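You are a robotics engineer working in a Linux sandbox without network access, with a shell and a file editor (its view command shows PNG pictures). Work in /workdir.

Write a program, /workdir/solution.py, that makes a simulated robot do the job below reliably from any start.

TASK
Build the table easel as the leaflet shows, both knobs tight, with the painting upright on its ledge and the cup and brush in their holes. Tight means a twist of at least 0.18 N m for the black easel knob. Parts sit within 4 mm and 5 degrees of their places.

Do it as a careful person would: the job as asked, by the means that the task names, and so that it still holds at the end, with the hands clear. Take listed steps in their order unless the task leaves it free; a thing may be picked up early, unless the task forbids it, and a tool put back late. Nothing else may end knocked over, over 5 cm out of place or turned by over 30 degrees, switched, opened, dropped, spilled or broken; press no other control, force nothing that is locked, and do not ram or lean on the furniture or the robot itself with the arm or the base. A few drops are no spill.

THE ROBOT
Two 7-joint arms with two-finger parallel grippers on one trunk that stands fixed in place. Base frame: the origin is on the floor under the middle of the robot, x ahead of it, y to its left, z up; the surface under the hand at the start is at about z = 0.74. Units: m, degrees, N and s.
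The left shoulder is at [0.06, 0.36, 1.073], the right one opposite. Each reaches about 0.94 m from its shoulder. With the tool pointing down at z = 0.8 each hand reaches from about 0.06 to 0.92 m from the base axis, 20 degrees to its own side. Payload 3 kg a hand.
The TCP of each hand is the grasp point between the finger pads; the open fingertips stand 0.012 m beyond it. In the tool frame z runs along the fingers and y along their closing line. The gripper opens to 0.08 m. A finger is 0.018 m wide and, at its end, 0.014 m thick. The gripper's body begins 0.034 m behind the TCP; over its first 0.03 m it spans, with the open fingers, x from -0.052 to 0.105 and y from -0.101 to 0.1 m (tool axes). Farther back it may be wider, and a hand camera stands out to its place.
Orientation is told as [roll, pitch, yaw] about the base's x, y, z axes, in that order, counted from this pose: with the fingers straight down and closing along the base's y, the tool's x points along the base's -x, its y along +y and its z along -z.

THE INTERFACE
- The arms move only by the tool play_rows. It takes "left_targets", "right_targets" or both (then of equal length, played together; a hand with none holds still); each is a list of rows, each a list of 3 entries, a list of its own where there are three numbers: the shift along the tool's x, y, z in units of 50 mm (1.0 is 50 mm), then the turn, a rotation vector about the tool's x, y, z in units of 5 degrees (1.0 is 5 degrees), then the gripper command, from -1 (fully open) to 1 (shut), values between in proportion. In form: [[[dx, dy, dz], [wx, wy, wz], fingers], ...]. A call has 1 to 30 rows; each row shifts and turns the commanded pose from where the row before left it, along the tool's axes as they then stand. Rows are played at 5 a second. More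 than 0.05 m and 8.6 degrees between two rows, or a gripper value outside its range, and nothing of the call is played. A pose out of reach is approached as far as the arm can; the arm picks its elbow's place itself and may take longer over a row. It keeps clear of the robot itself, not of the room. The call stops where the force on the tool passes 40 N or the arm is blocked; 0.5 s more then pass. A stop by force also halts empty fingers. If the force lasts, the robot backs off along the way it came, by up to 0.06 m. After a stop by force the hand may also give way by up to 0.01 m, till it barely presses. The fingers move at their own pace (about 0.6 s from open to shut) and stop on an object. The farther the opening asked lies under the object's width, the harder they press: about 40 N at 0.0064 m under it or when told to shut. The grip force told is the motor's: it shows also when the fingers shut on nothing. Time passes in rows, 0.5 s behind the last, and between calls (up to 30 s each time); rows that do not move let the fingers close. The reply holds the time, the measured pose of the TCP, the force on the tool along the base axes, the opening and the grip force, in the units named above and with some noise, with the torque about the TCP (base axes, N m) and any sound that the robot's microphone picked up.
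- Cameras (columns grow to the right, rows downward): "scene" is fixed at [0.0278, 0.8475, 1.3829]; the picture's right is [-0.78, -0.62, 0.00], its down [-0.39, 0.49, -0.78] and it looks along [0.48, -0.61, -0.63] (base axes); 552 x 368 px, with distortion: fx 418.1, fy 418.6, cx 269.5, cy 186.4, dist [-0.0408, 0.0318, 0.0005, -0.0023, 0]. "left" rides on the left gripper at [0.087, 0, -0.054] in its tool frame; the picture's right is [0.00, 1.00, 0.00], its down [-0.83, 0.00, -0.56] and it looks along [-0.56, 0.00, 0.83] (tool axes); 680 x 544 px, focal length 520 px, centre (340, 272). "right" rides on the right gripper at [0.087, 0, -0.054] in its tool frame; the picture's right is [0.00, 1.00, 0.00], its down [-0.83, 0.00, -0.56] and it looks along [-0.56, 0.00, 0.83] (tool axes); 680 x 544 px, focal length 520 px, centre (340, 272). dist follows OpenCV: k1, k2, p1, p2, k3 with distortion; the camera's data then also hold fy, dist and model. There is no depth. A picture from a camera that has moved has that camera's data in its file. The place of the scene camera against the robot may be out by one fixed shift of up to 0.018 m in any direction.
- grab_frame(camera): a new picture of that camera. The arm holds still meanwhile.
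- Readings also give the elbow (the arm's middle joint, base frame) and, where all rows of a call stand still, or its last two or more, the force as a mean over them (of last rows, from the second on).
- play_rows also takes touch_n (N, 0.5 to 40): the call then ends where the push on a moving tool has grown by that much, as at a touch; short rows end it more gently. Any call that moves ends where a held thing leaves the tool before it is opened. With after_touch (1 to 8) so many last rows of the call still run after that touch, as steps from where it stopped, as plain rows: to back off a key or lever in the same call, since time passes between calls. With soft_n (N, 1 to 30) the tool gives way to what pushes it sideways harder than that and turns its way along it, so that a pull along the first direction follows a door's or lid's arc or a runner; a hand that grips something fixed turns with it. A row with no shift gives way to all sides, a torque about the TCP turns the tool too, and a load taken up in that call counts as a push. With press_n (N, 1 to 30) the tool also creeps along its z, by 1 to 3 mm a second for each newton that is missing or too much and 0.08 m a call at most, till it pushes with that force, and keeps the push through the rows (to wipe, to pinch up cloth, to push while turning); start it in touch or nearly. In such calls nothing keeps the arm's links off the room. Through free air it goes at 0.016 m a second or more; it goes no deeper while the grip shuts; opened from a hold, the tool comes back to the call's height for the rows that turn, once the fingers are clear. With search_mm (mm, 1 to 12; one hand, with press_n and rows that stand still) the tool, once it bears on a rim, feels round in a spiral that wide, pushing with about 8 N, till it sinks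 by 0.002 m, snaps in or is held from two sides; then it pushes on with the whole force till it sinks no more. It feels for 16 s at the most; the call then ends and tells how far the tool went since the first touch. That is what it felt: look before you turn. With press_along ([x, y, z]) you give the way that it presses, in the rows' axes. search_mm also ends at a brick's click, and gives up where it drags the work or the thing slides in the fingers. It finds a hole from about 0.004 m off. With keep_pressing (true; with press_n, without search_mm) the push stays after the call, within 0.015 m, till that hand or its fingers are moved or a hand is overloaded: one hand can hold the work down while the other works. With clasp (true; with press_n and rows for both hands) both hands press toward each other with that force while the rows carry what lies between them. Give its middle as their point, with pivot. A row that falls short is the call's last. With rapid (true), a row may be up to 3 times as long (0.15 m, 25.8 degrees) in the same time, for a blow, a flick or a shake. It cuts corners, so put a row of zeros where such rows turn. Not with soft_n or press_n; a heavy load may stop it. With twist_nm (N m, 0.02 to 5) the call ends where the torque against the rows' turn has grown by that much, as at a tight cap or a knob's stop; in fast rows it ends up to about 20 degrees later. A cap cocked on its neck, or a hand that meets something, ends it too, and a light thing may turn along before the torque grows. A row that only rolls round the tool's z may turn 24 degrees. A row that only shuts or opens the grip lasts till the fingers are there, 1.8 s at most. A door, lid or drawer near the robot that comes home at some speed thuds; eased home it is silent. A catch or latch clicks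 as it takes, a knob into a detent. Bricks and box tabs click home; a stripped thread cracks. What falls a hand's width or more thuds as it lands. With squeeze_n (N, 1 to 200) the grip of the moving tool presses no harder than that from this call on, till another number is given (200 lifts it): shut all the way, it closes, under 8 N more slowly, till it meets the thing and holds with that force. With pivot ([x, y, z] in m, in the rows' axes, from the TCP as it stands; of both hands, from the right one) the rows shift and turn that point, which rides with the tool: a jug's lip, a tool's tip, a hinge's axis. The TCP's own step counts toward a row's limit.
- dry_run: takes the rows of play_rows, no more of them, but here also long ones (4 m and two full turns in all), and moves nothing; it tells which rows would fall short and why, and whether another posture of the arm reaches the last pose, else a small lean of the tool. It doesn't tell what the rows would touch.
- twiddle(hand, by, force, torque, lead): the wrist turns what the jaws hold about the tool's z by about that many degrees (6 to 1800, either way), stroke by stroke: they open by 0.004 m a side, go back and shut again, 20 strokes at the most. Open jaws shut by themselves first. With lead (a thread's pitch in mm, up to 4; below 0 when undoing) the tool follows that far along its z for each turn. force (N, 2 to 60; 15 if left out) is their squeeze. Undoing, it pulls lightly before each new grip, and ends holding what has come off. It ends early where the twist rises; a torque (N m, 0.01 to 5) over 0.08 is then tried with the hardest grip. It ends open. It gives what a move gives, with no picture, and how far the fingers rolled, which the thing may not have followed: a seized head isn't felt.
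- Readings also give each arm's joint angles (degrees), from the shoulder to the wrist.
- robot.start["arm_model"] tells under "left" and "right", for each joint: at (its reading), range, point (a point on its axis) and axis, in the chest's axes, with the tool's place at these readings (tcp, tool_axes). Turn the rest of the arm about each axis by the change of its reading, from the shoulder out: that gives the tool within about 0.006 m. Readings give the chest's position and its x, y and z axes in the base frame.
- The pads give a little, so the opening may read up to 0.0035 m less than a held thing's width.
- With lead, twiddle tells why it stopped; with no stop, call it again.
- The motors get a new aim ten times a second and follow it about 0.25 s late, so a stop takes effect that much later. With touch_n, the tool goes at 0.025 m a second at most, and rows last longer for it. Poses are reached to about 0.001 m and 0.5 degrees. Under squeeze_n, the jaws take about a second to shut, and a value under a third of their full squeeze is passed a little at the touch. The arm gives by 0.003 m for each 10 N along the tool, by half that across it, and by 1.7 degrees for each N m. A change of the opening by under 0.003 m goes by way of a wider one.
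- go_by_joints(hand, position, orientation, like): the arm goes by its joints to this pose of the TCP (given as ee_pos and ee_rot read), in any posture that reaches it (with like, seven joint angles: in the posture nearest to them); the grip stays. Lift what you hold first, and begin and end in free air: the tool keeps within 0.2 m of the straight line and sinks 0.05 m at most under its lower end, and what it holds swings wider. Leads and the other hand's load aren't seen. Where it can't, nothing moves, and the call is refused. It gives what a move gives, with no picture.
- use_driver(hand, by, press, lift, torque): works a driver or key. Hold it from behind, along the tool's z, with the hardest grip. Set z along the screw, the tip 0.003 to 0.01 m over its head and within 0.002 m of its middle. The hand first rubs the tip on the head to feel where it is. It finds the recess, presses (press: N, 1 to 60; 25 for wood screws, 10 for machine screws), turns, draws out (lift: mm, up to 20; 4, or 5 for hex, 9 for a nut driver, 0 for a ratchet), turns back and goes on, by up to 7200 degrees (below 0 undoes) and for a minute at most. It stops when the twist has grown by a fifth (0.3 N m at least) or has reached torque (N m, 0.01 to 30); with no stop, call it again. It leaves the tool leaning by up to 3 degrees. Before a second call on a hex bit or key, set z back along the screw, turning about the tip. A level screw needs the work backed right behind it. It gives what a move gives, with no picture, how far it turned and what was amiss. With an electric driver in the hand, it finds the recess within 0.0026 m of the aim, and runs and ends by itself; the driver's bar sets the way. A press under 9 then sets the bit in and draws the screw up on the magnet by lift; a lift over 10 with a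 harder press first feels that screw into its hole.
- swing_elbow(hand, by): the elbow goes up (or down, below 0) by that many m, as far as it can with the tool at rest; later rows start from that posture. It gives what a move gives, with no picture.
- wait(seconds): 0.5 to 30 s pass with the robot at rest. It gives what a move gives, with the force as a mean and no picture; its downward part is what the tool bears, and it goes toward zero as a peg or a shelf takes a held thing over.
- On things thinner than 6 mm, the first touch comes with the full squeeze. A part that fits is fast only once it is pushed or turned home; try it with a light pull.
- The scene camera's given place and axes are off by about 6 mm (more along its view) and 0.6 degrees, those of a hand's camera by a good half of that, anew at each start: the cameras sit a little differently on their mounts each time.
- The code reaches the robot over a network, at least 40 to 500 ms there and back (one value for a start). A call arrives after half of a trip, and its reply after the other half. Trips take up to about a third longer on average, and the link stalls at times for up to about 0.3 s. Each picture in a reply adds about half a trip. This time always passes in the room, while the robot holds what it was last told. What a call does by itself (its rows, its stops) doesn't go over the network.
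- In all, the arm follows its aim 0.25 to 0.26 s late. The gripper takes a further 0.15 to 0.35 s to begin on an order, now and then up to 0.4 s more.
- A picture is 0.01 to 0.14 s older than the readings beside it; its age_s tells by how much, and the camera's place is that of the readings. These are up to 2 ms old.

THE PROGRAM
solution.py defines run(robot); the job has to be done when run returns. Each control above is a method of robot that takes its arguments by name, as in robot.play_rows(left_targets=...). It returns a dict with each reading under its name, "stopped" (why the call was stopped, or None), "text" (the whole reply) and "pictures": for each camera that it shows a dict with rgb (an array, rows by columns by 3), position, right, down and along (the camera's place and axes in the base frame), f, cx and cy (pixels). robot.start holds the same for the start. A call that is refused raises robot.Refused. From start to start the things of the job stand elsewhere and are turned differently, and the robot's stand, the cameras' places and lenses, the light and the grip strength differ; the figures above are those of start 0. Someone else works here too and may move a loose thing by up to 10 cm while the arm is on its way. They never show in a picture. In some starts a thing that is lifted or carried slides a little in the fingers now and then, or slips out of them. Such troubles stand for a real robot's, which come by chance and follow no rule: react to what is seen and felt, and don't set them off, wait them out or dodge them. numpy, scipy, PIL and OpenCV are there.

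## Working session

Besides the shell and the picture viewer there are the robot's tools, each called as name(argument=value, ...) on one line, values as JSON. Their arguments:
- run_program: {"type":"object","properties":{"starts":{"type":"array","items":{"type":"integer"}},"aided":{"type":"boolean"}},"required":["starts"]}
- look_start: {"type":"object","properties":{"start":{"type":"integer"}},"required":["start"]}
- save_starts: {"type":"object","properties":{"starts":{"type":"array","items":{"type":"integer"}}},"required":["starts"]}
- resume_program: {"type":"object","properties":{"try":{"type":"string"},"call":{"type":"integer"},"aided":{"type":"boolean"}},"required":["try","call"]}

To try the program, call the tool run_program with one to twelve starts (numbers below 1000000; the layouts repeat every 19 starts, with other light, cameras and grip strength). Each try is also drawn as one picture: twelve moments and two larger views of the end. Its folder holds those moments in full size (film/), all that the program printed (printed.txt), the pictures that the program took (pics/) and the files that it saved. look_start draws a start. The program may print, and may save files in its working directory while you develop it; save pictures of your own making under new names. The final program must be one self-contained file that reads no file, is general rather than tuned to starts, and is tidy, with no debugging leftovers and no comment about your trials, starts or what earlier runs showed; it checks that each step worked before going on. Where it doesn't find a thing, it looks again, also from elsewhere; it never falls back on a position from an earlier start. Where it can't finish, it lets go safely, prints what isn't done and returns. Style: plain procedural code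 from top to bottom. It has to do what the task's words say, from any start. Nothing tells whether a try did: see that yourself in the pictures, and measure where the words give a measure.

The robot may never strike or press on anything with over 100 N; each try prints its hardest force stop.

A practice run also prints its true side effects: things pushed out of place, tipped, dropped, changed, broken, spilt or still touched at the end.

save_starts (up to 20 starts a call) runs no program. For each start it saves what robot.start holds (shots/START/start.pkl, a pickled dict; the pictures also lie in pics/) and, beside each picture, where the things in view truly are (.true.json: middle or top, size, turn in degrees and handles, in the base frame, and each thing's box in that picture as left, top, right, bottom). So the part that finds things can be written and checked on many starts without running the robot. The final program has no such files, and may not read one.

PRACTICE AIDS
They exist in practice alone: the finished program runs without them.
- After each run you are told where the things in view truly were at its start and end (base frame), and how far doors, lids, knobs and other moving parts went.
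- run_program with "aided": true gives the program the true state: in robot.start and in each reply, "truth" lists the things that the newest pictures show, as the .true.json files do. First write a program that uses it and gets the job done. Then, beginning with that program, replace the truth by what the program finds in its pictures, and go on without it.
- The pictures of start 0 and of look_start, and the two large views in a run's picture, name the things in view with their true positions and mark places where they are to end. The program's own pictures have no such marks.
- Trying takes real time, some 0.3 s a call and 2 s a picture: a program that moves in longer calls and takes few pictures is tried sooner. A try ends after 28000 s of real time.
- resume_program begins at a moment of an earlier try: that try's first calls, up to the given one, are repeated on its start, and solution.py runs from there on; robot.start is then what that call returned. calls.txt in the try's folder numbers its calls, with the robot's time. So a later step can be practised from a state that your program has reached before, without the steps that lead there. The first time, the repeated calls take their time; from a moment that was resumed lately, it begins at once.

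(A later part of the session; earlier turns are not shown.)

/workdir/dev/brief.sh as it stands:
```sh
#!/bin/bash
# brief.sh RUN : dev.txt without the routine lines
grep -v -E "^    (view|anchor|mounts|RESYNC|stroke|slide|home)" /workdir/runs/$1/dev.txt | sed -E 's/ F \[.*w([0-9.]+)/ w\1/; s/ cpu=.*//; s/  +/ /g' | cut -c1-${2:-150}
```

run_program(starts=[19,22,23,24,25,28,29,30,31,33,34,37], aided=true)

```text
start 19: the program ran to its end; ended at 933 s after 592 calls; force stops 0; side effects: none; picture: runs/044_start19/film.png
truly, at the start (base frame, m): easel base middle [0.592, 0.234, 0.753], turned -89.0 degrees; easel upright middle [0.518, 0.647, 0.762], turned -1.0 degrees; easel brace middle [0.555, -0.13, 0.77], turned -90.0 degrees; red ledge peg middle [0.474, 0.026, 0.753], turned 0.0 degrees; easel upright middle [0.516, 0.596, 0.762], turned -1.0 degrees; easel brace middle [0.555, -0.175, 0.77], turned -90.0 degrees; red ledge peg middle [0.474, -0.056, 0.753], turned -180.0 degrees; easel ledge middle [0.607, 0.501, 0.768], turned -178.0 degrees; easel slat middle [0.53, -0.015, 0.765], turned -90.0 degrees; easel slat middle [0.575, -0.015, 0.765], turned -90.0 degrees; easel slat middle [0.62, -0.015, 0.765], turned -90.0 degrees; easel top rail middle [0.503, 0.428, 0.758], turned -3.0 degrees; flower painting middle [0.67, -0.015, 0.821], turned -90.0 degrees; teal dipper middle [0.466, -0.174, 0.763], turned -108.0 degrees; purple brush middle [0.66, -0.16, 0.823], turned -90.0 degrees; black easel knob middle [0.344, -0.06, 0.747], turned 90.0 degrees
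truly, at the end (base frame, m): easel base middle [0.553, 0.239, 0.753], turned -89.0 degrees; easel upright middle [0.576, 0.154, 0.854], turned 91.0 degrees; easel brace middle [0.61, 0.325, 0.776], turned -89.0 degrees; red ledge peg middle [0.571, 0.108, 0.761], turned -127.0 degrees; easel upright middle [0.574, 0.324, 0.854], turned -89.0 degrees; easel brace middle [0.612, 0.155, 0.776], turned -90.0 degrees; easel ledge middle [0.607, 0.501, 0.768], turned -178.0 degrees; easel slat middle [0.53, -0.015, 0.765], turned -90.0 degrees; easel slat middle [0.575, -0.015, 0.765], turned -90.0 degrees; easel slat middle [0.62, -0.015, 0.765], turned -90.0 degrees; easel top rail middle [0.503, 0.428, 0.758], turned -3.0 degrees; flower painting middle [0.67, -0.015, 0.821], turned -90.0 degrees; teal dipper middle [0.466, -0.174, 0.763], turned -108.0 degrees; purple brush middle [0.66, -0.16, 0.823], turned -90.0 degrees; black easel knob middle [0.344, -0.06, 0.747], turned 90.0 degrees; black easel knob middle [0.424, 0.181, 0.747], turned -51.0 degrees
Not done: peg right, ledge placed, slat low, slat middle, slat high, rail placed, knob left, knob right, painting placed, brush placed, cup placed

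start 22: the program ran to its end; ended at 2520 s after 1443 calls; force stops 13, the hardest at 46 N; side effects: none; picture: runs/044_start22/film.png
truly, at the start (base frame, m): easel base middle [0.548, 0.237, 0.753], turned -84.0 degrees; easel upright middle [0.449, 0.657, 0.762], turned 30.0 degrees; easel brace middle [0.513, -0.132, 0.77], turned -88.0 degrees; red ledge peg middle [0.426, 0.02, 0.753], turned 2.0 degrees; easel upright middle [0.451, 0.605, 0.762], turned 30.0 degrees; easel brace middle [0.515, -0.177, 0.77], turned -88.0 degrees; red ledge peg middle [0.429, -0.062, 0.753], turned -178.0 degrees; easel ledge middle [0.425, 0.754, 0.762], turned 164.0 degrees; easel slat middle [0.483, -0.018, 0.765], turned -88.0 degrees; easel slat middle [0.528, -0.017, 0.765], turned -88.0 degrees; easel slat middle [0.573, -0.015, 0.765], turned -88.0 degrees; easel top rail middle [0.452, 0.437, 0.758], turned 2.0 degrees; flower painting middle [0.623, -0.013, 0.821], turned -88.0 degrees; teal dipper middle [0.45, -0.141, 0.763], turned 132.0 degrees; purple brush middle [0.619, -0.158, 0.823], turned -88.0 degrees; black easel knob middle [0.392, 0.214, 0.747], turned -18.0 degrees
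truly, at the end (base frame, m): easel base middle [0.487, 0.236, 0.753], turned -84.0 degrees; easel upright middle [0.517, 0.154, 0.854], turned 94.0 degrees; easel brace middle [0.536, 0.327, 0.776], turned -84.0 degrees; red ledge peg middle [0.52, 0.133, 0.8], turned -163.0 degrees; easel upright middle [0.5, 0.322, 0.854], turned -85.0 degrees; easel brace middle [0.552, 0.157, 0.776], turned -84.0 degrees; easel ledge middle [0.496, 0.237, 0.823], turned -84.0 degrees; easel slat middle [0.508, 0.238, 0.84], turned -84.0 degrees; easel slat middle [0.508, 0.238, 0.879], turned -84.0 degrees; easel slat middle [0.508, 0.238, 0.918], turned -84.0 degrees; easel top rail middle [0.508, 0.237, 0.95], turned -84.0 degrees; flower painting middle [0.483, 0.235, 0.894], turned -84.0 degrees; teal dipper middle [0.436, 0.151, 0.773], turned -71.0 degrees; purple brush middle [0.416, 0.324, 0.823], turned -140.0 degrees; black easel knob middle [0.5, 0.324, 0.963], turned -136.0 degrees; black easel knob middle [0.517, 0.152, 0.963], turned 119.0 degrees
The easel is built.

start 23: the program ran to its end; ended at 346 s after 174 calls; force stops 0; side effects: none; picture: runs/044_start23/film.png
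truly, at the start (base frame, m): easel base middle [0.58, 0.141, 0.753], turned -92.0 degrees; easel upright middle [0.622, 0.546, 0.762], turned 13.0 degrees; easel brace middle [0.605, -0.23, 0.77], turned -90.0 degrees; red ledge peg middle [0.524, -0.074, 0.753], turned 0.0 degrees; easel upright middle [0.623, 0.494, 0.762], turned 13.0 degrees; easel brace middle [0.605, -0.275, 0.77], turned -90.0 degrees; red ledge peg middle [0.524, -0.156, 0.753], turned -180.0 degrees; easel ledge middle [0.546, 0.375, 0.769], turned 36.0 degrees; easel slat middle [0.58, -0.115, 0.765], turned -90.0 degrees; easel slat middle [0.625, -0.115, 0.765], turned -90.0 degrees; easel slat middle [0.67, -0.115, 0.765], turned -90.0 degrees; easel top rail middle [0.442, 0.15, 0.746], turned -95.0 degrees; flower painting middle [0.72, -0.115, 0.821], turned -90.0 degrees; teal dipper middle [0.507, -0.215, 0.763], turned 8.0 degrees; purple brush middle [0.71, -0.26, 0.823], turned -90.0 degrees; black easel knob middle [0.395, -0.24, 0.747], turned -94.0 degrees
truly, at the end (base frame, m): easel base middle [0.58, 0.141, 0.753], turned -92.0 degrees; easel upright middle [0.622, 0.546, 0.762], turned -2.0 degrees; easel brace middle [0.605, -0.23, 0.77], turned -90.0 degrees; red ledge peg middle [0.524, -0.074, 0.753], turned 0.0 degrees; easel upright middle [0.398, 0.55, 0.75], turned 90.0 degrees; easel brace middle [0.605, -0.275, 0.77], turned -90.0 degrees; red ledge peg middle [0.524, -0.156, 0.753], turned -180.0 degrees; easel ledge middle [0.546, 0.375, 0.769], turned 36.0 degrees; easel slat middle [0.58, -0.115, 0.765], turned -90.0 degrees; easel slat middle [0.625, -0.115, 0.765], turned -90.0 degrees; easel slat middle [0.67, -0.115, 0.765], turned -90.0 degrees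; easel top rail middle [0.442, 0.15, 0.746], turned -95.0 degrees; flower painting middle [0.72, -0.115, 0.821], turned -90.0 degrees; teal dipper middle [0.507, -0.215, 0.763], turned 8.0 degrees; purple brush middle [0.71, -0.26, 0.823], turned -90.0 degrees; black easel knob middle [0.395, -0.24, 0.747], turned -94.0 degrees
Not done: upright left, upright right, brace left, brace right, peg left, peg right, ledge placed, slat low, slat middle, slat high, rail placed, knob left, knob right, painting placed, brush placed, cup placed

start 24: the program ran to its end; ended at 2216 s after 1348 calls; force stops 0; side effects: none; picture: runs/044_start24/film.png
truly, at the start (base frame, m): easel base middle [0.533, 0.145, 0.753], turned 25.0 degrees; easel upright middle [0.535, 0.558, 0.762], turned 12.0 degrees; easel brace middle [0.555, -0.23, 0.77], turned -90.0 degrees; red ledge peg middle [0.474, -0.074, 0.753], turned 0.0 degrees; easel upright middle [0.539, 0.506, 0.762], turned 12.0 degrees; easel brace middle [0.555, -0.275, 0.77], turned -90.0 degrees; red ledge peg middle [0.474, -0.156, 0.753], turned -180.0 degrees; easel ledge middle [0.542, 0.428, 0.769], turned -175.0 degrees; easel slat middle [0.53, -0.115, 0.765], turned -90.0 degrees; easel slat middle [0.575, -0.115, 0.765], turned -90.0 degrees; easel slat middle [0.62, -0.115, 0.765], turned -90.0 degrees; easel top rail middle [0.6, 0.347, 0.758], turned 3.0 degrees; flower painting middle [0.67, -0.115, 0.821], turned -90.0 degrees; teal dipper middle [0.736, -0.142, 0.757], turned -88.0 degrees; purple brush middle [0.66, -0.26, 0.823], turned -90.0 degrees; black easel knob middle [0.65, -0.401, 0.747], turned -24.0 degrees
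truly, at the end (base frame, m): easel base middle [0.533, 0.145, 0.753], turned 25.0 degrees; easel upright middle [0.601, 0.201, 0.855], turned -155.0 degrees; easel brace middle [0.431, 0.162, 0.776], turned 25.0 degrees; red ledge peg middle [0.621, 0.212, 0.799], turned -24.0 degrees; easel upright middle [0.447, 0.129, 0.855], turned 24.0 degrees; easel brace middle [0.586, 0.233, 0.776], turned 25.0 degrees; red ledge peg middle [0.43, 0.123, 0.801], turned 105.0 degrees; easel ledge middle [0.53, 0.154, 0.823], turned 25.0 degrees; easel slat middle [0.525, 0.165, 0.84], turned 25.0 degrees; easel slat middle [0.525, 0.165, 0.879], turned 25.0 degrees; easel slat middle [0.525, 0.165, 0.918], turned -155.0 degrees; easel top rail middle [0.524, 0.166, 0.95], turned -155.0 degrees; flower painting middle [0.535, 0.142, 0.893], turned 25.0 degrees; teal dipper middle [0.63, 0.125, 0.773], turned -64.0 degrees; purple brush middle [0.474, 0.044, 0.794], turned 56.0 degrees; black easel knob middle [0.541, -0.19, 0.753], turned 172.0 degrees
GAVE UP knob right
GAVE UP brush placed
Not done: knob right, brush placed

start 25: the program ran to its end; ended at 2183 s after 1100 calls; force stops 0; side effects: none; picture: runs/044_start25/film.png
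truly, at the start (base frame, m): easel base middle [0.495, 0.131, 0.753], turned -87.0 degrees; easel upright middle [0.441, 0.544, 0.762], turned 15.0 degrees; easel brace middle [0.505, -0.23, 0.77], turned -90.0 degrees; red ledge peg middle [0.424, -0.074, 0.753], turned 0.0 degrees; easel upright middle [0.447, 0.493, 0.762], turned 15.0 degrees; easel brace middle [0.505, -0.275, 0.77], turned -90.0 degrees; red ledge peg middle [0.424, -0.156, 0.753], turned -180.0 degrees; easel ledge middle [0.453, 0.415, 0.769], turned -173.0 degrees; easel slat middle [0.48, -0.115, 0.765], turned -90.0 degrees; easel slat middle [0.525, -0.115, 0.765], turned -90.0 degrees; easel slat middle [0.57, -0.115, 0.765], turned -90.0 degrees; easel top rail middle [0.463, 0.325, 0.758], turned 7.0 degrees; flower painting middle [0.62, -0.115, 0.821], turned -90.0 degrees; teal dipper middle [0.563, -0.383, 0.757], turned -72.0 degrees; purple brush middle [0.61, -0.26, 0.823], turned -90.0 degrees; black easel knob middle [0.369, 0.044, 0.747], turned -94.0 degrees
truly, at the end (base frame, m): easel base middle [0.496, 0.131, 0.753], turned -86.0 degrees; easel upright middle [0.513, 0.218, 0.854], turned -87.0 degrees; easel brace middle [0.548, 0.22, 0.776], turned -86.0 degrees; red ledge peg middle [0.513, 0.233, 0.801], turned 165.0 degrees; easel upright middle [0.523, 0.048, 0.854], turned 92.0 degrees; easel brace middle [0.559, 0.051, 0.776], turned -86.0 degrees; red ledge peg middle [0.525, 0.033, 0.801], turned 20.0 degrees; easel ledge middle [0.506, 0.132, 0.824], turned -87.0 degrees; easel slat middle [0.518, 0.133, 0.841], turned -86.0 degrees; easel slat middle [0.518, 0.134, 0.88], turned 94.0 degrees; easel slat middle [0.57, -0.114, 0.765], turned -90.0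 degrees; easel top rail middle [0.518, 0.132, 0.95], turned 94.0 degrees; flower painting middle [0.492, 0.131, 0.895], turned -86.0 degrees; teal dipper middle [0.444, 0.047, 0.773], turned -159.0 degrees; purple brush middle [0.428, 0.222, 0.823], turned -12.0 degrees; black easel knob middle [0.513, 0.22, 0.963], turned 42.0 degrees
GAVE UP slat high
Not done: slat high

start 28: the program ran to its end; ended at 1441 s after 705 calls; force stops 0; side effects: none; picture: runs/044_start28/film.png
truly, at the start (base frame, m): easel base middle [0.592, 0.148, 0.753], turned -94.0 degrees; easel upright middle [0.528, 0.552, 0.762], turned 15.0 degrees; easel brace middle [0.555, -0.23, 0.77], turned -90.0 degrees; red ledge peg middle [0.474, -0.074, 0.753], turned 0.0 degrees; easel upright middle [0.528, 0.5, 0.762], turned 15.0 degrees; easel brace middle [0.555, -0.275, 0.77], turned -90.0 degrees; red ledge peg middle [0.474, -0.156, 0.753], turned -180.0 degrees; easel ledge middle [0.376, 0.134, 0.757], turned -96.0 degrees; easel slat middle [0.53, -0.115, 0.765], turned -90.0 degrees; easel slat middle [0.575, -0.115, 0.765], turned -90.0 degrees; easel slat middle [0.62, -0.115, 0.765], turned -90.0 degrees; easel top rail middle [0.657, 0.384, 0.756], turned 128.0 degrees; flower painting middle [0.67, -0.115, 0.821], turned -90.0 degrees; teal dipper middle [0.346, -0.078, 0.757], turned -42.0 degrees; purple brush middle [0.66, -0.26, 0.823], turned -90.0 degrees; black easel knob middle [0.435, -0.15, 0.753], turned -120.0 degrees
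truly, at the end (base frame, m): easel base middle [0.562, 0.165, 0.753], turned -94.0 degrees; easel upright middle [0.59, 0.248, 0.854], turned -94.0 degrees; easel brace middle [0.625, 0.245, 0.776], turned -94.0 degrees; red ledge peg middle [0.577, 0.033, 0.747], turned -99.0 degrees; easel upright middle [0.555, 0.03, 0.772], turned -94.0 degrees; easel brace middle [0.613, 0.077, 0.776], turned -94.0 degrees; red ledge peg middle [0.591, 0.259, 0.802], turned -13.0 degrees; easel ledge middle [0.376, 0.134, 0.757], turned -96.0 degrees; easel slat middle [0.53, -0.115, 0.765], turned -90.0 degrees; easel slat middle [0.575, -0.115, 0.765], turned -90.0 degrees; easel slat middle [0.62, -0.115, 0.765], turned -90.0 degrees; easel top rail middle [0.657, 0.384, 0.756], turned 128.0 degrees; flower painting middle [0.67, -0.115, 0.821], turned -90.0 degrees; teal dipper middle [0.346, -0.078, 0.757], turned -42.0 degrees; purple brush middle [0.66, -0.26, 0.823], turned -90.0 degrees; black easel knob middle [0.432, -0.149, 0.753], turned -123.0 degrees
Not done: peg right, ledge placed, slat low, slat middle, slat high, rail placed, knob left, knob right, painting placed, brush placed, cup placed

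start 29: the program ran to its end; ended at 1753 s after 1131 calls; force stops 0; side effects: none; picture: runs/044_start29/film.png
truly, at the start (base frame, m): easel base middle [0.389, 0.031, 0.753], turned -85.0 degrees; easel upright middle [0.488, 0.454, 0.762], turned 29.0 degrees; easel brace middle [0.505, -0.33, 0.77], turned -90.0 degrees; red ledge peg middle [0.424, -0.174, 0.753], turned 0.0 degrees; easel upright middle [0.498, 0.403, 0.762], turned 29.0 degrees; easel brace middle [0.505, -0.375, 0.77], turned -90.0 degrees; red ledge peg middle [0.424, -0.256, 0.753], turned -180.0 degrees; easel ledge middle [0.51, 0.326, 0.769], turned -169.0 degrees; easel slat middle [0.48, -0.215, 0.765], turned -90.0 degrees; easel slat middle [0.525, -0.215, 0.765], turned -90.0 degrees; easel slat middle [0.57, -0.215, 0.765], turned -90.0 degrees; easel top rail middle [0.612, 0.042, 0.746], turned -62.0 degrees; flower painting middle [0.62, -0.215, 0.821], turned -90.0 degrees; teal dipper middle [0.707, -0.34, 0.757], turned 94.0 degrees; purple brush middle [0.61, -0.36, 0.823], turned -90.0 degrees; black easel knob middle [0.407, -0.503, 0.747], turned -77.0 degrees
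truly, at the end (base frame, m): easel base middle [0.39, 0.03, 0.753], turned -86.0 degrees; easel upright middle [0.406, 0.119, 0.855], turned -86.0 degrees; easel brace middle [0.441, 0.118, 0.776], turned -86.0 degrees; easel upright middle [0.418, -0.053, 0.855], turned 94.0 degrees; red ledge peg middle [0.406, 0.131, 0.801], turned -5.0 degrees; easel ledge middle [0.4, 0.032, 0.824], turned -86.0 degrees; easel slat middle [0.412, 0.031, 0.842], turned -86.0 degrees; easel slat middle [0.413, 0.031, 0.92], turned -87.0 degrees; easel slat middle [0.412, 0.031, 0.881], turned -86.0 degrees; easel top rail middle [0.36, -0.352, 0.756], turned -60.0 degrees; flower painting middle [0.62, -0.215, 0.821], turned -90.0 degrees; teal dipper middle [0.707, -0.34, 0.757], turned 94.0 degrees; purple brush middle [0.61, -0.36, 0.823], turned -90.0 degrees; black easel knob middle [0.407, -0.503, 0.747], turned -77.0 degrees; black easel knob middle [0.299, -0.233, 0.747], turned 67.0 degrees
Not done: rail placed, knob left, knob right, painting placed, brush placed, cup placed

start 30: the program ran to its end; ended at 2065 s after 1321 calls; force stops 0; side effects: none; picture: runs/044_start30/film.png
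truly, at the start (base frame, m): easel base middle [0.49, 0.095, 0.753], turned -90.0 degrees; easel upright middle [0.473, 0.502, 0.762], turned 11.0 degrees; easel brace middle [0.514, -0.288, 0.77], turned -90.0 degrees; red ledge peg middle [0.433, -0.132, 0.753], turned 0.0 degrees; easel upright middle [0.476, 0.45, 0.762], turned 11.0 degrees; easel brace middle [0.514, -0.333, 0.77], turned -90.0 degrees; red ledge peg middle [0.433, -0.214, 0.753], turned -180.0 degrees; easel ledge middle [0.477, 0.373, 0.769], turned -177.0 degrees; easel slat middle [0.488, -0.173, 0.765], turned -90.0 degrees; easel slat middle [0.533, -0.173, 0.765], turned -90.0 degrees; easel slat middle [0.578, -0.173, 0.765], turned -90.0 degrees; easel top rail middle [0.482, 0.283, 0.758], turned 3.0 degrees; flower painting middle [0.628, -0.173, 0.821], turned -90.0 degrees; teal dipper middle [0.579, -0.417, 0.757], turned -9.0 degrees; purple brush middle [0.619, -0.318, 0.823], turned -90.0 degrees; black easel knob middle [0.331, -0.031, 0.747], turned -160.0 degrees
truly, at the end (base frame, m): easel base middle [0.491, 0.095, 0.753], turned -90.0 degrees; easel upright middle [0.512, 0.18, 0.855], turned -90.0 degrees; easel brace middle [0.548, 0.181, 0.776], turned -90.0 degrees; red ledge peg middle [0.513, 0.196, 0.801], turned 161.0 degrees; easel upright middle [0.513, 0.009, 0.855], turned 90.0 degrees; easel brace middle [0.549, 0.011, 0.776], turned -90.0 degrees; easel ledge middle [0.5, 0.094, 0.824], turned -90.0 degrees; easel slat middle [0.513, 0.095, 0.841], turned -90.0 degrees; easel slat middle [0.512, 0.095, 0.919], turned -89.0 degrees; easel slat middle [0.512, 0.096, 0.88], turned -89.0 degrees; easel top rail middle [0.512, 0.094, 0.95], turned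 -88.0 degrees; flower painting middle [0.486, 0.093, 0.894], turned -89.0 degrees; teal dipper middle [0.432, 0.014, 0.773], turned -173.0 degrees; purple brush middle [0.428, 0.19, 0.823], turned -15.0 degrees; black easel knob middle [0.511, 0.182, 0.963], turned 74.0 degrees
GAVE UP knob right
Not done: knob right

start 31: the program ran to its end; ended at 2593 s after 1396 calls; force stops 0; side effects: none; picture: runs/044_start31/film.png
truly, at the start (base frame, m): easel base middle [0.538, 0.189, 0.753], turned -97.0 degrees; easel upright middle [0.497, 0.608, 0.762], turned 8.0 degrees; easel brace middle [0.505, -0.18, 0.77], turned -90.0 degrees; red ledge peg middle [0.424, -0.024, 0.753], turned 0.0 degrees; easel upright middle [0.501, 0.556, 0.762], turned 8.0 degrees; easel brace middle [0.505, -0.225, 0.77], turned -90.0 degrees; red ledge peg middle [0.424, -0.106, 0.753], turned -180.0 degrees; easel ledge middle [0.476, 0.426, 0.769], turned 34.0 degrees; easel slat middle [0.48, -0.065, 0.765], turned -90.0 degrees; easel slat middle [0.525, -0.065, 0.765], turned -90.0 degrees; easel slat middle [0.57, -0.065, 0.765], turned -90.0 degrees; easel top rail middle [0.367, 0.177, 0.746], turned -112.0 degrees; flower painting middle [0.62, -0.065, 0.821], turned -90.0 degrees; teal dipper middle [0.798, -0.076, 0.757], turned -31.0 degrees; purple brush middle [0.61, -0.21, 0.823], turned -90.0 degrees; black easel knob middle [0.383, -0.223, 0.753], turned 39.0 degrees
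truly, at the end (base frame, m): easel base middle [0.512, 0.197, 0.753], turned -97.0 degrees; easel brace middle [0.579, 0.275, 0.776], turned -97.0 degrees; easel upright middle [0.542, 0.279, 0.855], turned -98.0 degrees; red ledge peg middle [0.547, 0.303, 0.798], turned -144.0 degrees; easel ledge middle [0.521, 0.195, 0.821], turned -97.0 degrees; easel slat middle [0.533, 0.195, 0.838], turned 84.0 degrees; easel slat middle [0.533, 0.195, 0.877], turned 84.0 degrees; easel slat middle [0.532, 0.194, 0.916], turned 84.0 degrees; easel top rail middle [0.533, 0.193, 0.95], turned -96.0 degrees; flower painting middle [0.508, 0.198, 0.891], turned -97.0 degrees; teal dipper middle [0.444, 0.124, 0.773], turned -83.0 degrees; purple brush middle [0.458, 0.304, 0.823], turned -139.0 degrees; black easel knob middle [0.722, -0.289, 0.747], turned 141.0 degrees
GAVE UP knob right
Not done: knob right

start 33: the program ran to its end; ended at 78 s after 58 calls; force stops 0; side effects: none; picture: runs/044_start33/film.png
truly, at the start (base frame, m): easel base middle [0.63, 0.162, 0.753], turned 2.0 degrees; easel upright middle [0.608, 0.555, 0.762], turned 14.0 degrees; easel brace middle [0.605, -0.23, 0.77], turned -90.0 degrees; red ledge peg middle [0.524, -0.074, 0.753], turned 0.0 degrees; easel upright middle [0.614, 0.503, 0.762], turned 14.0 degrees; easel brace middle [0.605, -0.275, 0.77], turned -90.0 degrees; red ledge peg middle [0.524, -0.156, 0.753], turned -180.0 degrees; easel ledge middle [0.619, 0.426, 0.769], turned -174.0 degrees; easel slat middle [0.58, -0.115, 0.765], turned -90.0 degrees; easel slat middle [0.625, -0.115, 0.765], turned -90.0 degrees; easel slat middle [0.67, -0.115, 0.765], turned -90.0 degrees; easel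 top rail middle [0.629, 0.336, 0.758], turned 6.0 degrees; flower painting middle [0.72, -0.115, 0.821], turned -90.0 degrees; teal dipper middle [0.459, -0.202, 0.763], turned 103.0 degrees; purple brush middle [0.71, -0.26, 0.823], turned -90.0 degrees; black easel knob middle [0.419, 0.128, 0.747], turned -46.0 degrees
truly, at the end (base frame, m): easel base middle [0.63, 0.162, 0.753], turned 2.0 degrees; easel upright middle [0.608, 0.555, 0.762], turned 14.0 degrees; easel brace middle [0.605, -0.23, 0.77], turned -90.0 degrees; red ledge peg middle [0.524, -0.074, 0.753], turned 0.0 degrees; easel upright middle [0.614, 0.503, 0.762], turned 14.0 degrees; easel brace middle [0.605, -0.275, 0.77], turned -90.0 degrees; red ledge peg middle [0.524, -0.156, 0.753], turned -180.0 degrees; easel ledge middle [0.619, 0.426, 0.769], turned -174.0 degrees; easel slat middle [0.58, -0.115, 0.765], turned -90.0 degrees; easel slat middle [0.625, -0.115, 0.765], turned -90.0 degrees; easel slat middle [0.67, -0.115, 0.765], turned -90.0 degrees; easel top rail middle [0.629, 0.336, 0.758], turned 6.0 degrees; flower painting middle [0.72, -0.115, 0.821], turned -90.0 degrees; teal dipper middle [0.459, -0.202, 0.763], turned 103.0 degrees; purple brush middle [0.71, -0.26, 0.823], turned -90.0 degrees
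Stopped: the leaflet is not to be found
Not done: base, upright left, upright right, brace left, brace right, peg left, peg right, ledge placed, slat low, slat middle, slat high, rail placed, knob left, knob right, painting placed, brush placed, cup placed

start 34: the program ran to its end; ended at 2404 s after 1327 calls; force stops 0; side effects: none; picture: runs/044_start34/film.png
truly, at the start (base frame, m): easel base middle [0.642, 0.14, 0.753], turned -104.0 degrees; easel upright middle [0.579, 0.552, 0.762], turned 10.0 degrees; easel brace middle [0.605, -0.23, 0.77], turned -90.0 degrees; red ledge peg middle [0.524, -0.074, 0.753], turned 0.0 degrees; easel upright middle [0.579, 0.5, 0.762], turned 10.0 degrees; easel brace middle [0.605, -0.275, 0.77], turned -90.0 degrees; red ledge peg middle [0.524, -0.156, 0.753], turned -180.0 degrees; easel ledge middle [0.532, 0.417, 0.769], turned -13.0 degrees; easel slat middle [0.58, -0.115, 0.765], turned -90.0 degrees; easel slat middle [0.625, -0.115, 0.765], turned -90.0 degrees; easel slat middle [0.67, -0.115, 0.765], turned -90.0 degrees; easel top rail middle [0.575, 0.332, 0.758], turned 0.0 degrees; flower painting middle [0.72, -0.115, 0.821], turned -90.0 degrees; teal dipper middle [0.454, -0.085, 0.763], turned -123.0 degrees; purple brush middle [0.71, -0.26, 0.823], turned -90.0 degrees; black easel knob middle [0.592, -0.357, 0.747], turned -114.0 degrees
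truly, at the end (base frame, m): easel base middle [0.562, 0.154, 0.753], turned -104.0 degrees; easel brace middle [0.638, 0.223, 0.776], turned -104.0 degrees; easel upright middle [0.603, 0.231, 0.855], turned -106.0 degrees; easel brace middle [0.597, 0.057, 0.776], turned -104.0 degrees; red ledge peg middle [0.611, 0.255, 0.796], turned -139.0 degrees; easel ledge middle [0.571, 0.152, 0.818], turned -104.0 degrees; easel slat middle [0.582, 0.148, 0.838], turned 76.0 degrees; easel slat middle [0.582, 0.149, 0.916], turned -104.0 degrees; easel slat middle [0.582, 0.149, 0.877], turned 76.0 degrees; easel top rail middle [0.583, 0.147, 0.95], turned 76.0 degrees; flower painting middle [0.557, 0.152, 0.888], turned -104.0 degrees; teal dipper middle [0.485, 0.091, 0.773], turned 103.0 degrees; purple brush middle [0.525, 0.26, 0.823], turned -89.0 degrees; black easel knob middle [0.561, 0.064, 0.963], turned -127.0 degrees; black easel knob middle [0.603, 0.233, 0.963], turned -91.0 degrees
The easel is built.

start 37: the program ran to its end; ended at 1004 s after 565 calls; force stops 0; side effects: none; picture: runs/044_start37/film.png
truly, at the start (base frame, m): easel base middle [0.63, 0.248, 0.753], turned 162.0 degrees; easel upright middle [0.56, 0.655, 0.762], turned 4.0 degrees; easel brace middle [0.605, -0.13, 0.77], turned -90.0 degrees; red ledge peg middle [0.524, 0.026, 0.753], turned 0.0 degrees; easel upright middle [0.558, 0.603, 0.762], turned 4.0 degrees; easel brace middle [0.605, -0.175, 0.77], turned -90.0 degrees; red ledge peg middle [0.524, -0.056, 0.753], turned -180.0 degrees; easel ledge middle [0.54, 0.516, 0.769], turned -7.0 degrees; easel slat middle [0.58, -0.015, 0.765], turned -90.0 degrees; easel slat middle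 [0.625, -0.015, 0.765], turned -90.0 degrees; easel slat middle [0.67, -0.015, 0.765], turned -90.0 degrees; easel top rail middle [0.548, 0.435, 0.758], turned -2.0 degrees; flower painting middle [0.72, -0.015, 0.821], turned -90.0 degrees; teal dipper middle [0.399, -0.138, 0.757], turned 28.0 degrees; purple brush middle [0.71, -0.16, 0.823], turned -90.0 degrees; black easel knob middle [0.399, -0.04, 0.747], turned 170.0 degrees
truly, at the end (base frame, m): easel base middle [0.579, 0.294, 0.753], turned 157.0 degrees; easel upright middle [0.493, 0.308, 0.854], turned -23.0 degrees; easel brace middle [0.478, 0.275, 0.776], turned 157.0 degrees; red ledge peg middle [0.661, 0.235, 0.801], turned -110.0 degrees; easel upright middle [0.649, 0.241, 0.854], turned 157.0 degrees; easel brace middle [0.635, 0.208, 0.776], turned 157.0 degrees; red ledge peg middle [0.735, 0.207, 0.747], turned 56.0 degrees; easel ledge middle [0.538, 0.536, 0.769], turned -8.0 degrees; easel slat middle [0.581, -0.015, 0.765], turned -90.0 degrees; easel slat middle [0.626, -0.015, 0.765], turned -90.0 degrees; easel slat middle [0.671, -0.015, 0.765], turned -90.0 degrees; easel top rail middle [0.543, 0.456, 0.758], turned -4.0 degrees; flower painting middle [0.721, -0.015, 0.821], turned -90.0 degrees; teal dipper middle [0.399, -0.138, 0.757], turned 28.0 degrees; purple brush middle [0.711, -0.161, 0.823], turned -90.0 degrees; black easel knob middle [0.399, -0.04, 0.747], turned 170.0 degrees
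Not done: peg right, ledge placed, slat low, slat middle, slat high, rail placed, knob left, knob right, painting placed, brush placed, cup placed
```

```bash
cd /workdir
for s in 19 22 23 24 25 28 29 30 31 33 34 37; do echo "--- $s"; grep -h -E "^(upright|brace|peg|ledge|slat|rail|knob|painting|brush|cup|base)[a-z ]*:|^GAVE|^Stopped" runs/044_start$s/dev.txt | uniq -c; done
```

```text
--- 19
      2 peg right: the peg does not go in
      1 peg right: no peg is to be found
--- 22
      1 upright right: the upright slipped out of the fingers
      2 upright right: the upright does not go in
      1 knob right: the knob slipped out of the fingers
--- 23
      3 upright left: the upright does not go in
--- 24
      3 knob right: the knob does not catch on its stud
      1 GAVE UP knob right
      1 brush placed: the brush slipped out of the fingers
      1 brush placed: no grip suits the brush
      1 GAVE UP brush placed
--- 25
      1 ledge placed: the ledge does not go in
      1 slat high: no grip suits the slat
      1 GAVE UP slat high
--- 28
      1 brace right: there is no clear way back for the left hand
      2 peg right: the peg does not go in
      1 peg right: the peg does not sit in its place
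      3 peg right: the peg is not where it was
--- 29
      1 peg right: the right hand was stopped on its way
      3 rail placed: the rail does not go in
--- 30
      1 knob left: the knob is not where it was
      3 knob right: the knob does not catch on its stud
      1 GAVE UP knob right
--- 31
      3 knob right: the knob does not catch on its stud
      1 GAVE UP knob right
--- 33
      1 Stopped: the leaflet is not to be found
--- 34
      2 knob right: the knob does not catch on its stud
      1 brush placed: the base is not where it was
--- 37
      1 peg left: the base is not where it was
      1 peg left: the peg is not where it was
      1 peg right: the peg is not where it was
      1 peg right: no grip suits the peg
```

```bash
cd /workdir/dev; ./brief.sh 044_start23 170 | head -70; cat ../runs/044_start33/dev.txt | cut -c1-200
```

```text
== call 57 survey t=103
== call 57 done base t=103
 look_at upright 1 1.00 [ 0.08 0.11 -0.4 0.08 -0.05 -0.11]
 plan 2.9 upright 1 left [ 4. 0. 178. 180. -60. 180.] drop 0
 last look 0.79 [-1.87 -0.03 -0.68]
 pick upright 1 width 23.8 [-0.55 -0.01 -0.49 0.05 -0.03 -0.05] dz 0.3 5.0
 load upright 1 0.89 [ 3.29 0.69 4.36 -0.19 0. 0.52] [0.95 0.61 1.86 0.41 0.84 0.32]
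 leans 9.7 9.7 8.4 8.4
 touch [-81.91 24.96 25.85 6.86 -7.08 -0.46] w23.8 STOP
 stood [-89.23 20.22 25.52 -0.72 0.43 -0.14] w23.7 
 pushed 5 [-89.23 20.06 25.5 -0.77 0.33 -0.15] w23.7 
 touch [-82.38 19.02 25.69 -6.97 -7.05 0.37] w23.7 STOP
 stood [-89.17 24.76 25.35 0.61 -0.05 0.22] w23.9 
 pushed 5 [-88.76 25.03 25.31 0.67 -0.24 0.23] w23.9 
 touch [-87.93 25.25 28.81 6.92 6.99 0.61] w23.9 STOP
 stood [-82.02 19.55 25.45 0.22 0.04 0.11] w23.9 
 pushed 5 [-81.52 19.46 25.34 0.02 0.04 0.06] w23.9 
upright left: the upright does not go in
== call 105 trouble t=212
 own view 36 96
 leans 9.7 9.7 8.4 8.4
 touch [-81.61 25.26 25.83 7.15 -6.93 -0.39] w23.9 STOP
 stood [-88.75 20.3 25.11 -0.87 0.33 -0.28] w23.8 
 pushed 5 [-88.34 20.2 25.09 -0.87 0.23 -0.28] w23.8 
 touch [-82.02 19.42 26. -7.38 -6.88 0.48] w23.8 STOP
 stood [-89.51 25.19 25.51 0.36 0.35 0.15] w23.7 
 pushed 5 [-89.31 25.06 25.42 0.6 0.35 0.12] w23.7 
 touch [-88.82 25.61 28.89 6.77 7.06 0.57] w23.7 STOP
 stood [-82.3 19.29 25.52 0.07 -0.06 0.07] w23.7 
 pushed 5 [-82.61 19.18 25.54 0.07 0.04 0.07] w23.7 
upright left: the upright does not go in
== call 133 trouble t=266
 own view 36 96
 leans 9.7 9.7 8.4 8.4
 touch [-82.29 24.79 25.96 7.17 -7.03 -0.39] w23.7 STOP
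 stood [-88.72 20.12 25.36 -0.48 0.63 -0.17] w23.5 
 pushed 5 [-89.06 20.31 25.49 -0.67 0.73 -0.13] w23.5 
 touch [-81.81 18.1 26.26 -7.37 -7.19 0.3 ] w23.5 STOP
 stood [-89.2 24.66 25.31 0.26 0.34 0.32] w23.5 
 pushed 5 [-89.21 24.56 25.23 0.25 0.44 0.32] w23.5 
 touch [-88.07 25.31 28.78 7.16 6.75 0.37] w23.5 STOP
 stood [-82.17 18.44 25.89 -0.13 -0.26 0.22] w23.5 
 pushed 5 [-81.89 18.55 25.6 -0.33 -0.17 0.16] w23.5 
upright left: the upright does not go in
== call 162 trouble t=321
 put_down upright 1 [ 2.84 -1.23 4.29 -0.17 0.43 0.13]
Not done: upright left, upright right, brace left, brace right, peg left, peg right, ledge placed, slat low, slat middle, slat high, rail placed, knob left, knob right, p
    mounts [-1.86  2.89 -5.    0.48 -0.79  0.31] [-5.4  -0.37 -3.04  0.06  0.33  0.06] [632.63 167.5  740.     0.    -0.     2.13]
    leaflet 0.13 [979.57 176.8  741.05  -0.05  -0.26 -85.68]
    find leaflet 0.00 None []
    find leaflet 0.17 [1012.23   98.28  740.36    0.37   -0.07   87.73] []
Stopped: the leaflet is not to be found
Not done: base, upright left, upright right, brace left, brace right, peg left, peg right, ledge placed, slat low, slat middle, slat high, rail placed, knob left, knob right, painting placed, brush pl
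```

View /workdir/runs/044_start23/film.png

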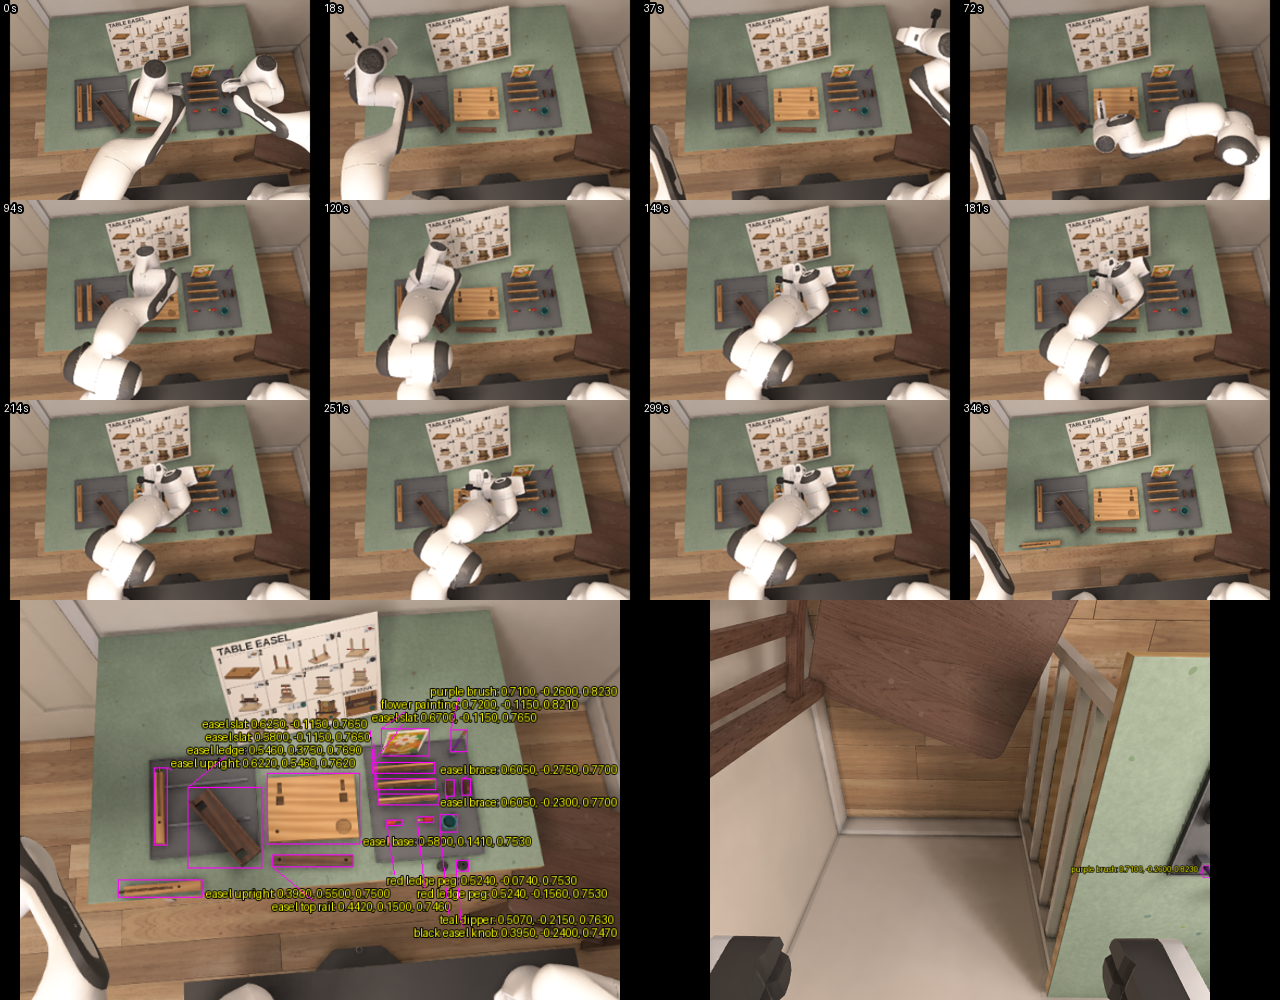

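```bash
cd /workdir/dev; for s in 19 22 24 25 28 29 30 31 34 37; do echo "--- $s"; awk '/^    view/{v++} /own view/{o="OWN"} /^    load/{l=$0; nv=v; v=0} /^    touch/{t++} /^    hop/{h++} /^    stud \[/{k++} /^    (look_at|seat)/{v=0} /== call .* (done|trouble)/{ if(l!=""||o!=""){ sub(/^ +load /,"",l); gsub(/ +/," ",l); printf "%s %s %s | v%d %s t%d h%d k%d | %s\n",$4,$5,($4=="done"?$6:""),nv,o,t,h,k,substr(l,1,95)}; l="";o="";t=0;h=0;k=0}' ../runs/044_start$s/dev.txt | grep -v -E "t[01] h[012] k[01] .*\[0\.[0-5][0-9]* +0\.[0-5][0-9]* +0\.[0-5]" ; done
```

```text
--- 19
done upright left | v0 OWN t1 h0 k0 | 
trouble t=822  | v3  t0 h13 k0 | peg 1 0.91 [-1.14 -0.51 -3.28 0.01 1.13 -0.01] [0.92 1.26 1.16 0.4 1.64 0.4 ]
trouble t=918  | v3  t0 h13 k0 | peg 1 0.56 [ -0.99 0.92 1.05 -0. -21.78 -0.01] [3. 1.5 3. 0.4 3. 0.4]
--- 22
done upright left | v0 OWN t1 h0 k0 | 
trouble t=549  | v2  t3 h0 k0 | upright 2 1.00 [-1.8 0.49 -1.12 1.26 0.47 0.11] [0.76 0.41 0.49 0.44 0.41 0.46]
trouble t=615  | v1  t3 h0 k0 | upright 2 0.98 [-0.63 -1.63 0.6 0.19 -0.97 0.25] [0.88 1.18 1.12 0.49 0.5 0.54]
done upright right | v1  t2 h0 k0 | upright 2 0.99 [ 0.47 -1.02 0.79 0.2 -1.34 -0.13] [0.89 1.17 1.11 0.48 0.5 0.54]
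done peg right | v3  t0 h2 k0 | peg 2 1.00 [ 0.95 -0.44 -0.37 0. 0.04 0.01] [1.43 1.01 1.1 0.4 2.19 0.4 ]
done knob right | v0  t0 h0 k13 | knob 2 0.48 [-0.42 0.59 -2.31 -0.05 1.13 -0. ] [0.48 0.11 0.36 0.4 0.46 0.01]
done brush placed | v3  t1 h0 k0 | brush 0.92 [-3.43 -0.6 0.02 -0.11 0.45 -0.02] [0.27 0.33 3. 0.25 0.19 1.5 ]
--- 24
trouble t=1742  | v0  t0 h0 k13 | knob 2 0.71 [ 0.32 0.11 -1.04 -0.54 -3.29 0.01] [0.33 0.07 0.23 0.31 0.44 0.01]
trouble t=1849  | v0  t0 h0 k13 | knob 2 0.75 [-0.27 -0.08 -0.1 -0.09 -1.07 0. ] [0.33 0.07 0.23 0.32 0.41 0.01]
trouble t=1950  | v0  t0 h0 k13 | knob 2 0.75 [ 0.22 -0.75 -0.47 0.27 -0.81 -0. ] [0.32 0.07 0.23 0.33 0.43 0.01]
--- 25
done upright left | v0 OWN t1 h0 k0 | 
done brace right | v3  t2 h0 k0 | brace 1 0.95 [-1.05 -0.98 -0.56 -0.12 1.15 -0.03] [0.29 0.28 0.43 0.31 0.44 0.33]
done peg right | v3  t0 h1 k0 | peg 2 0.97 [-1.27 0.22 0.62 0.03 0.01 -0.07] [0.58 0.8 0.56 0.4 1.21 0.39]
trouble t=982  | v3  t0 h13 k0 | ledge 0.94 [ 1.25 0.92 -1.72 1.17 0.68 -0.18] [0.12 0.12 0.09 0.08 0.05 0.06]
done ledge placed | v3  t0 h9 k0 | ledge 0.96 [-0.07 -0.36 -0.32 -0.39 0.73 -0.07] [0.12 0.11 0.09 0.08 0.04 0.06]
done knob right | v0  t0 h0 k2 | knob 2 0.78 [ 0.33 0.03 0.72 -0.23 -1.51 0. ] [0.33 0.07 0.24 0.29 0.32 0.01]
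done brush placed | v3  t1 h0 k0 | brush 0.94 [-2.61 3.27 -0.04 -0.24 -0.07 0. ] [0.25 0.34 3. 0.25 0.19 1.5 ]
--- 28
done upright left | v0 OWN t1 h0 k0 | 
trouble t=1027  | v3  t0 h1 k0 | peg 2 1.00 [ 3.69 0.9 1.54 -0.01 -19.16 -0.01] [1.61 1.06 1.22 0.4 1.88 0.4 ]
trouble t=1085  | v3  t0 h2 k0 | peg 2 0.83 [ 1.53 -1.14 -5.15 0.05 6.89 -0.07] [0.85 1.37 1.41 0.4 2.26 0.4 ]
trouble t=1178  | v3  t0 h2 k0 | peg 2 0.84 [-0.68 0.19 1.89 0.01 1.85 -0.02] [0.8 1.29 1.1 0.4 2.01 0.4 ]
trouble t=1310  | v3  t0 h1 k0 | peg right astray 0.46 [ -0.58 -0.68 -8.29 0.01 -20.98 -0.01] [1.28 1.33 0.73 0.4 1.77 0.4 ]
--- 29
done upright left | v2  t1 h0 k0 | upright 2 0.99 [ 0.99 -1.04 2.24 -0.82 -0.12 0.45] [0.49 1.06 0.85 0.36 0.37 0.42]
done brace right | v3  t2 h0 k0 | brace 2 0.89 [-0.94 -0.47 -2.31 0.34 0.7 -0.48] [0.16 0.26 0.17 0.3 0.26 0.32]
done peg right | v3  t0 h3 k0 | peg 1 0.89 [-0.1 0.71 0.47 0.01 -1.17 -0.06] [0.18 0.34 0.16 0.4 0.47 0.38]
done slat middle | v3  t0 h3 k0 | slat 3 0.96 [ 1.61 -0.24 5.7 1.11 -0.66 -0.43] [0.17 0.2 0.16 0.28 0.12 0.16]
trouble t=1496  | v3  t0 h13 k0 | rail 0.87 [ 4.11 -0.27 -0.23 -0.27 -0.63 -0.72] [0.2 0.19 0.09 0.21 0.05 0.1 ]
trouble t=1613  | v3  t0 h13 k0 | rail 0.94 [-2.73 -0.05 0.61 -0.66 0.24 0.34] [0.14 0.17 0.09 0.2 0.06 0.1 ]
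trouble t=1725  | v3  t0 h13 k0 | rail 0.95 [-1.4 -0.25 0.25 -0.33 0.26 0.09] [0.14 0.17 0.1 0.2 0.06 0.1 ]
--- 30
done upright left | v0 OWN t1 h0 k0 | 
done peg right | v3  t0 h3 k0 | peg 2 0.92 [-0.39 0.81 -0.99 0.02 0.04 -0.09] [0.31 0.52 0.3 0.4 0.76 0.39]
trouble t=1595  | v0  t0 h0 k13 | knob 2 0.77 [-1.55 -0.49 1.11 -0.27 2.23 -0. ] [0.33 0.06 0.23 0.31 0.3 0.01]
trouble t=1705  | v0  t0 h0 k13 | knob 2 0.82 [-1.32 -0.36 0.37 0.21 -0.39 -0. ] [0.35 0.07 0.25 0.29 0.3 0.01]
trouble t=1826  | v0  t0 h0 k13 | knob 2 0.85 [ 0.19 -0.39 -0.01 0.03 -1.04 -0. ] [0.32 0.06 0.24 0.29 0.3 0.01]
done brush placed | v3  t1 h0 k0 | brush 0.91 [-0.25 0.23 0. 0.01 0.9 -0. ] [0.17 0.25 3. 0.19 0.13 1.5 ]
done cup placed | v3  t1 h0 k0 | cup 0.79 [-2.14 -3.27 0.31 0.14 -0.82 -0.02] [0.2 0.67 0.29 0.37 0.5 0.4 ]
--- 31
done upright left | v1  t1 h0 k0 | upright 2 0.90 [ 0.48 -2.16 2.89 -0.52 0.86 -0.08] [0.69 1.08 1.25 0.48 0.62 0.5 ]
done peg right | v3  t0 h7 k0 | peg 2 0.97 [ 0.98 2.3 -1.42 -0.07 -0.74 0.06] [0.39 0.42 0.29 0.4 0.88 0.39]
done ledge placed | v3  t0 h5 k0 | ledge 0.87 [ 1.11 1.22 -1.47 1.02 0.21 -0.17] [0.13 0.12 0.09 0.08 0.04 0.06]
done rail placed | v3  t0 h3 k0 | rail 0.92 [ 0.78 0.02 -0.22 -1.51 -0.01 0.06] [0.16 0.14 0.1 0.25 0.06 0.08]
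trouble t=2029  | v0  t0 h0 k13 | knob 1 0.82 [-1.6 -0.23 0. 0.01 -2.13 -0. ] [0.36 0.07 0.25 0.3 0.41 0.01]
trouble t=2154  | v0  t0 h0 k13 | knob 1 0.79 [ 2.48 -0.32 1.19 0.15 -0.51 -0. ] [0.36 0.07 0.27 0.33 0.39 0.01]
trouble t=2283  | v0  t0 h0 k13 | knob 1 0.79 [-0.46 -0.85 -0.1 -0.16 0.22 -0. ] [0.34 0.07 0.24 0.3 0.34 0.01]
done brush placed | v3  t1 h0 k0 | brush 0.85 [-0.84 3.19 -0.14 -1.05 1.25 0.03] [0.24 0.35 3. 0.26 0.17 1.5 ]
--- 34
done upright left | v0 OWN t1 h0 k0 | 
done peg right | v2  t0 h1 k0 | peg 1 1.00 [ 0.11 -0.37 1.01 0. 0.94 0.01] [1.61 0.92 1.27 0.4 2.24 0.4 ]
done rail placed | v3  t0 h6 k0 | rail 0.88 [ 3.43 -0.5 -0.19 0.29 -1.2 -0.46] [0.13 0.12 0.15 0.29 0.07 0.16]
trouble t=1812  | v0  t0 h0 k13 | knob 1 0.76 [ 0.76 -2.13 -1.25 -0.57 1.12 -0. ] [0.34 0.07 0.25 0.3 0.34 0.01]
trouble t=1931  | v0  t0 h0 k13 | knob 1 0.79 [-0.17 -0.38 0.4 0.28 0.08 -0. ] [0.35 0.06 0.26 0.31 0.36 0.01]
done knob right | v0  t0 h0 k5 | knob 1 0.75 [-0.33 -0.3 0.01 0.18 0.23 0. ] [0.33 0.06 0.24 0.3 0.34 0.01]
trouble t=2237  | v3  t1 h0 k0 | brush 0.80 [ 0.68 -1. -0.1 -0.77 -0.51 0.36] [0.62 0.27 2.94 0.35 0.13 1.44]
--- 37
trouble t=668  | v3  t0 h3 k0 | peg 2 0.94 [-0.57 0.6 3.46 -0.04 -0.96 0.09] [0.47 0.55 0.7 0.4 1.26 0.39]
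done peg left | v0 OWN t0 h5 k0 | peg 1 0.94 [-1.64 -0.2 0.93 0.01 4.6 -0.03] [0.23 0.13 0.21 0.38 0.49 0.26]
```

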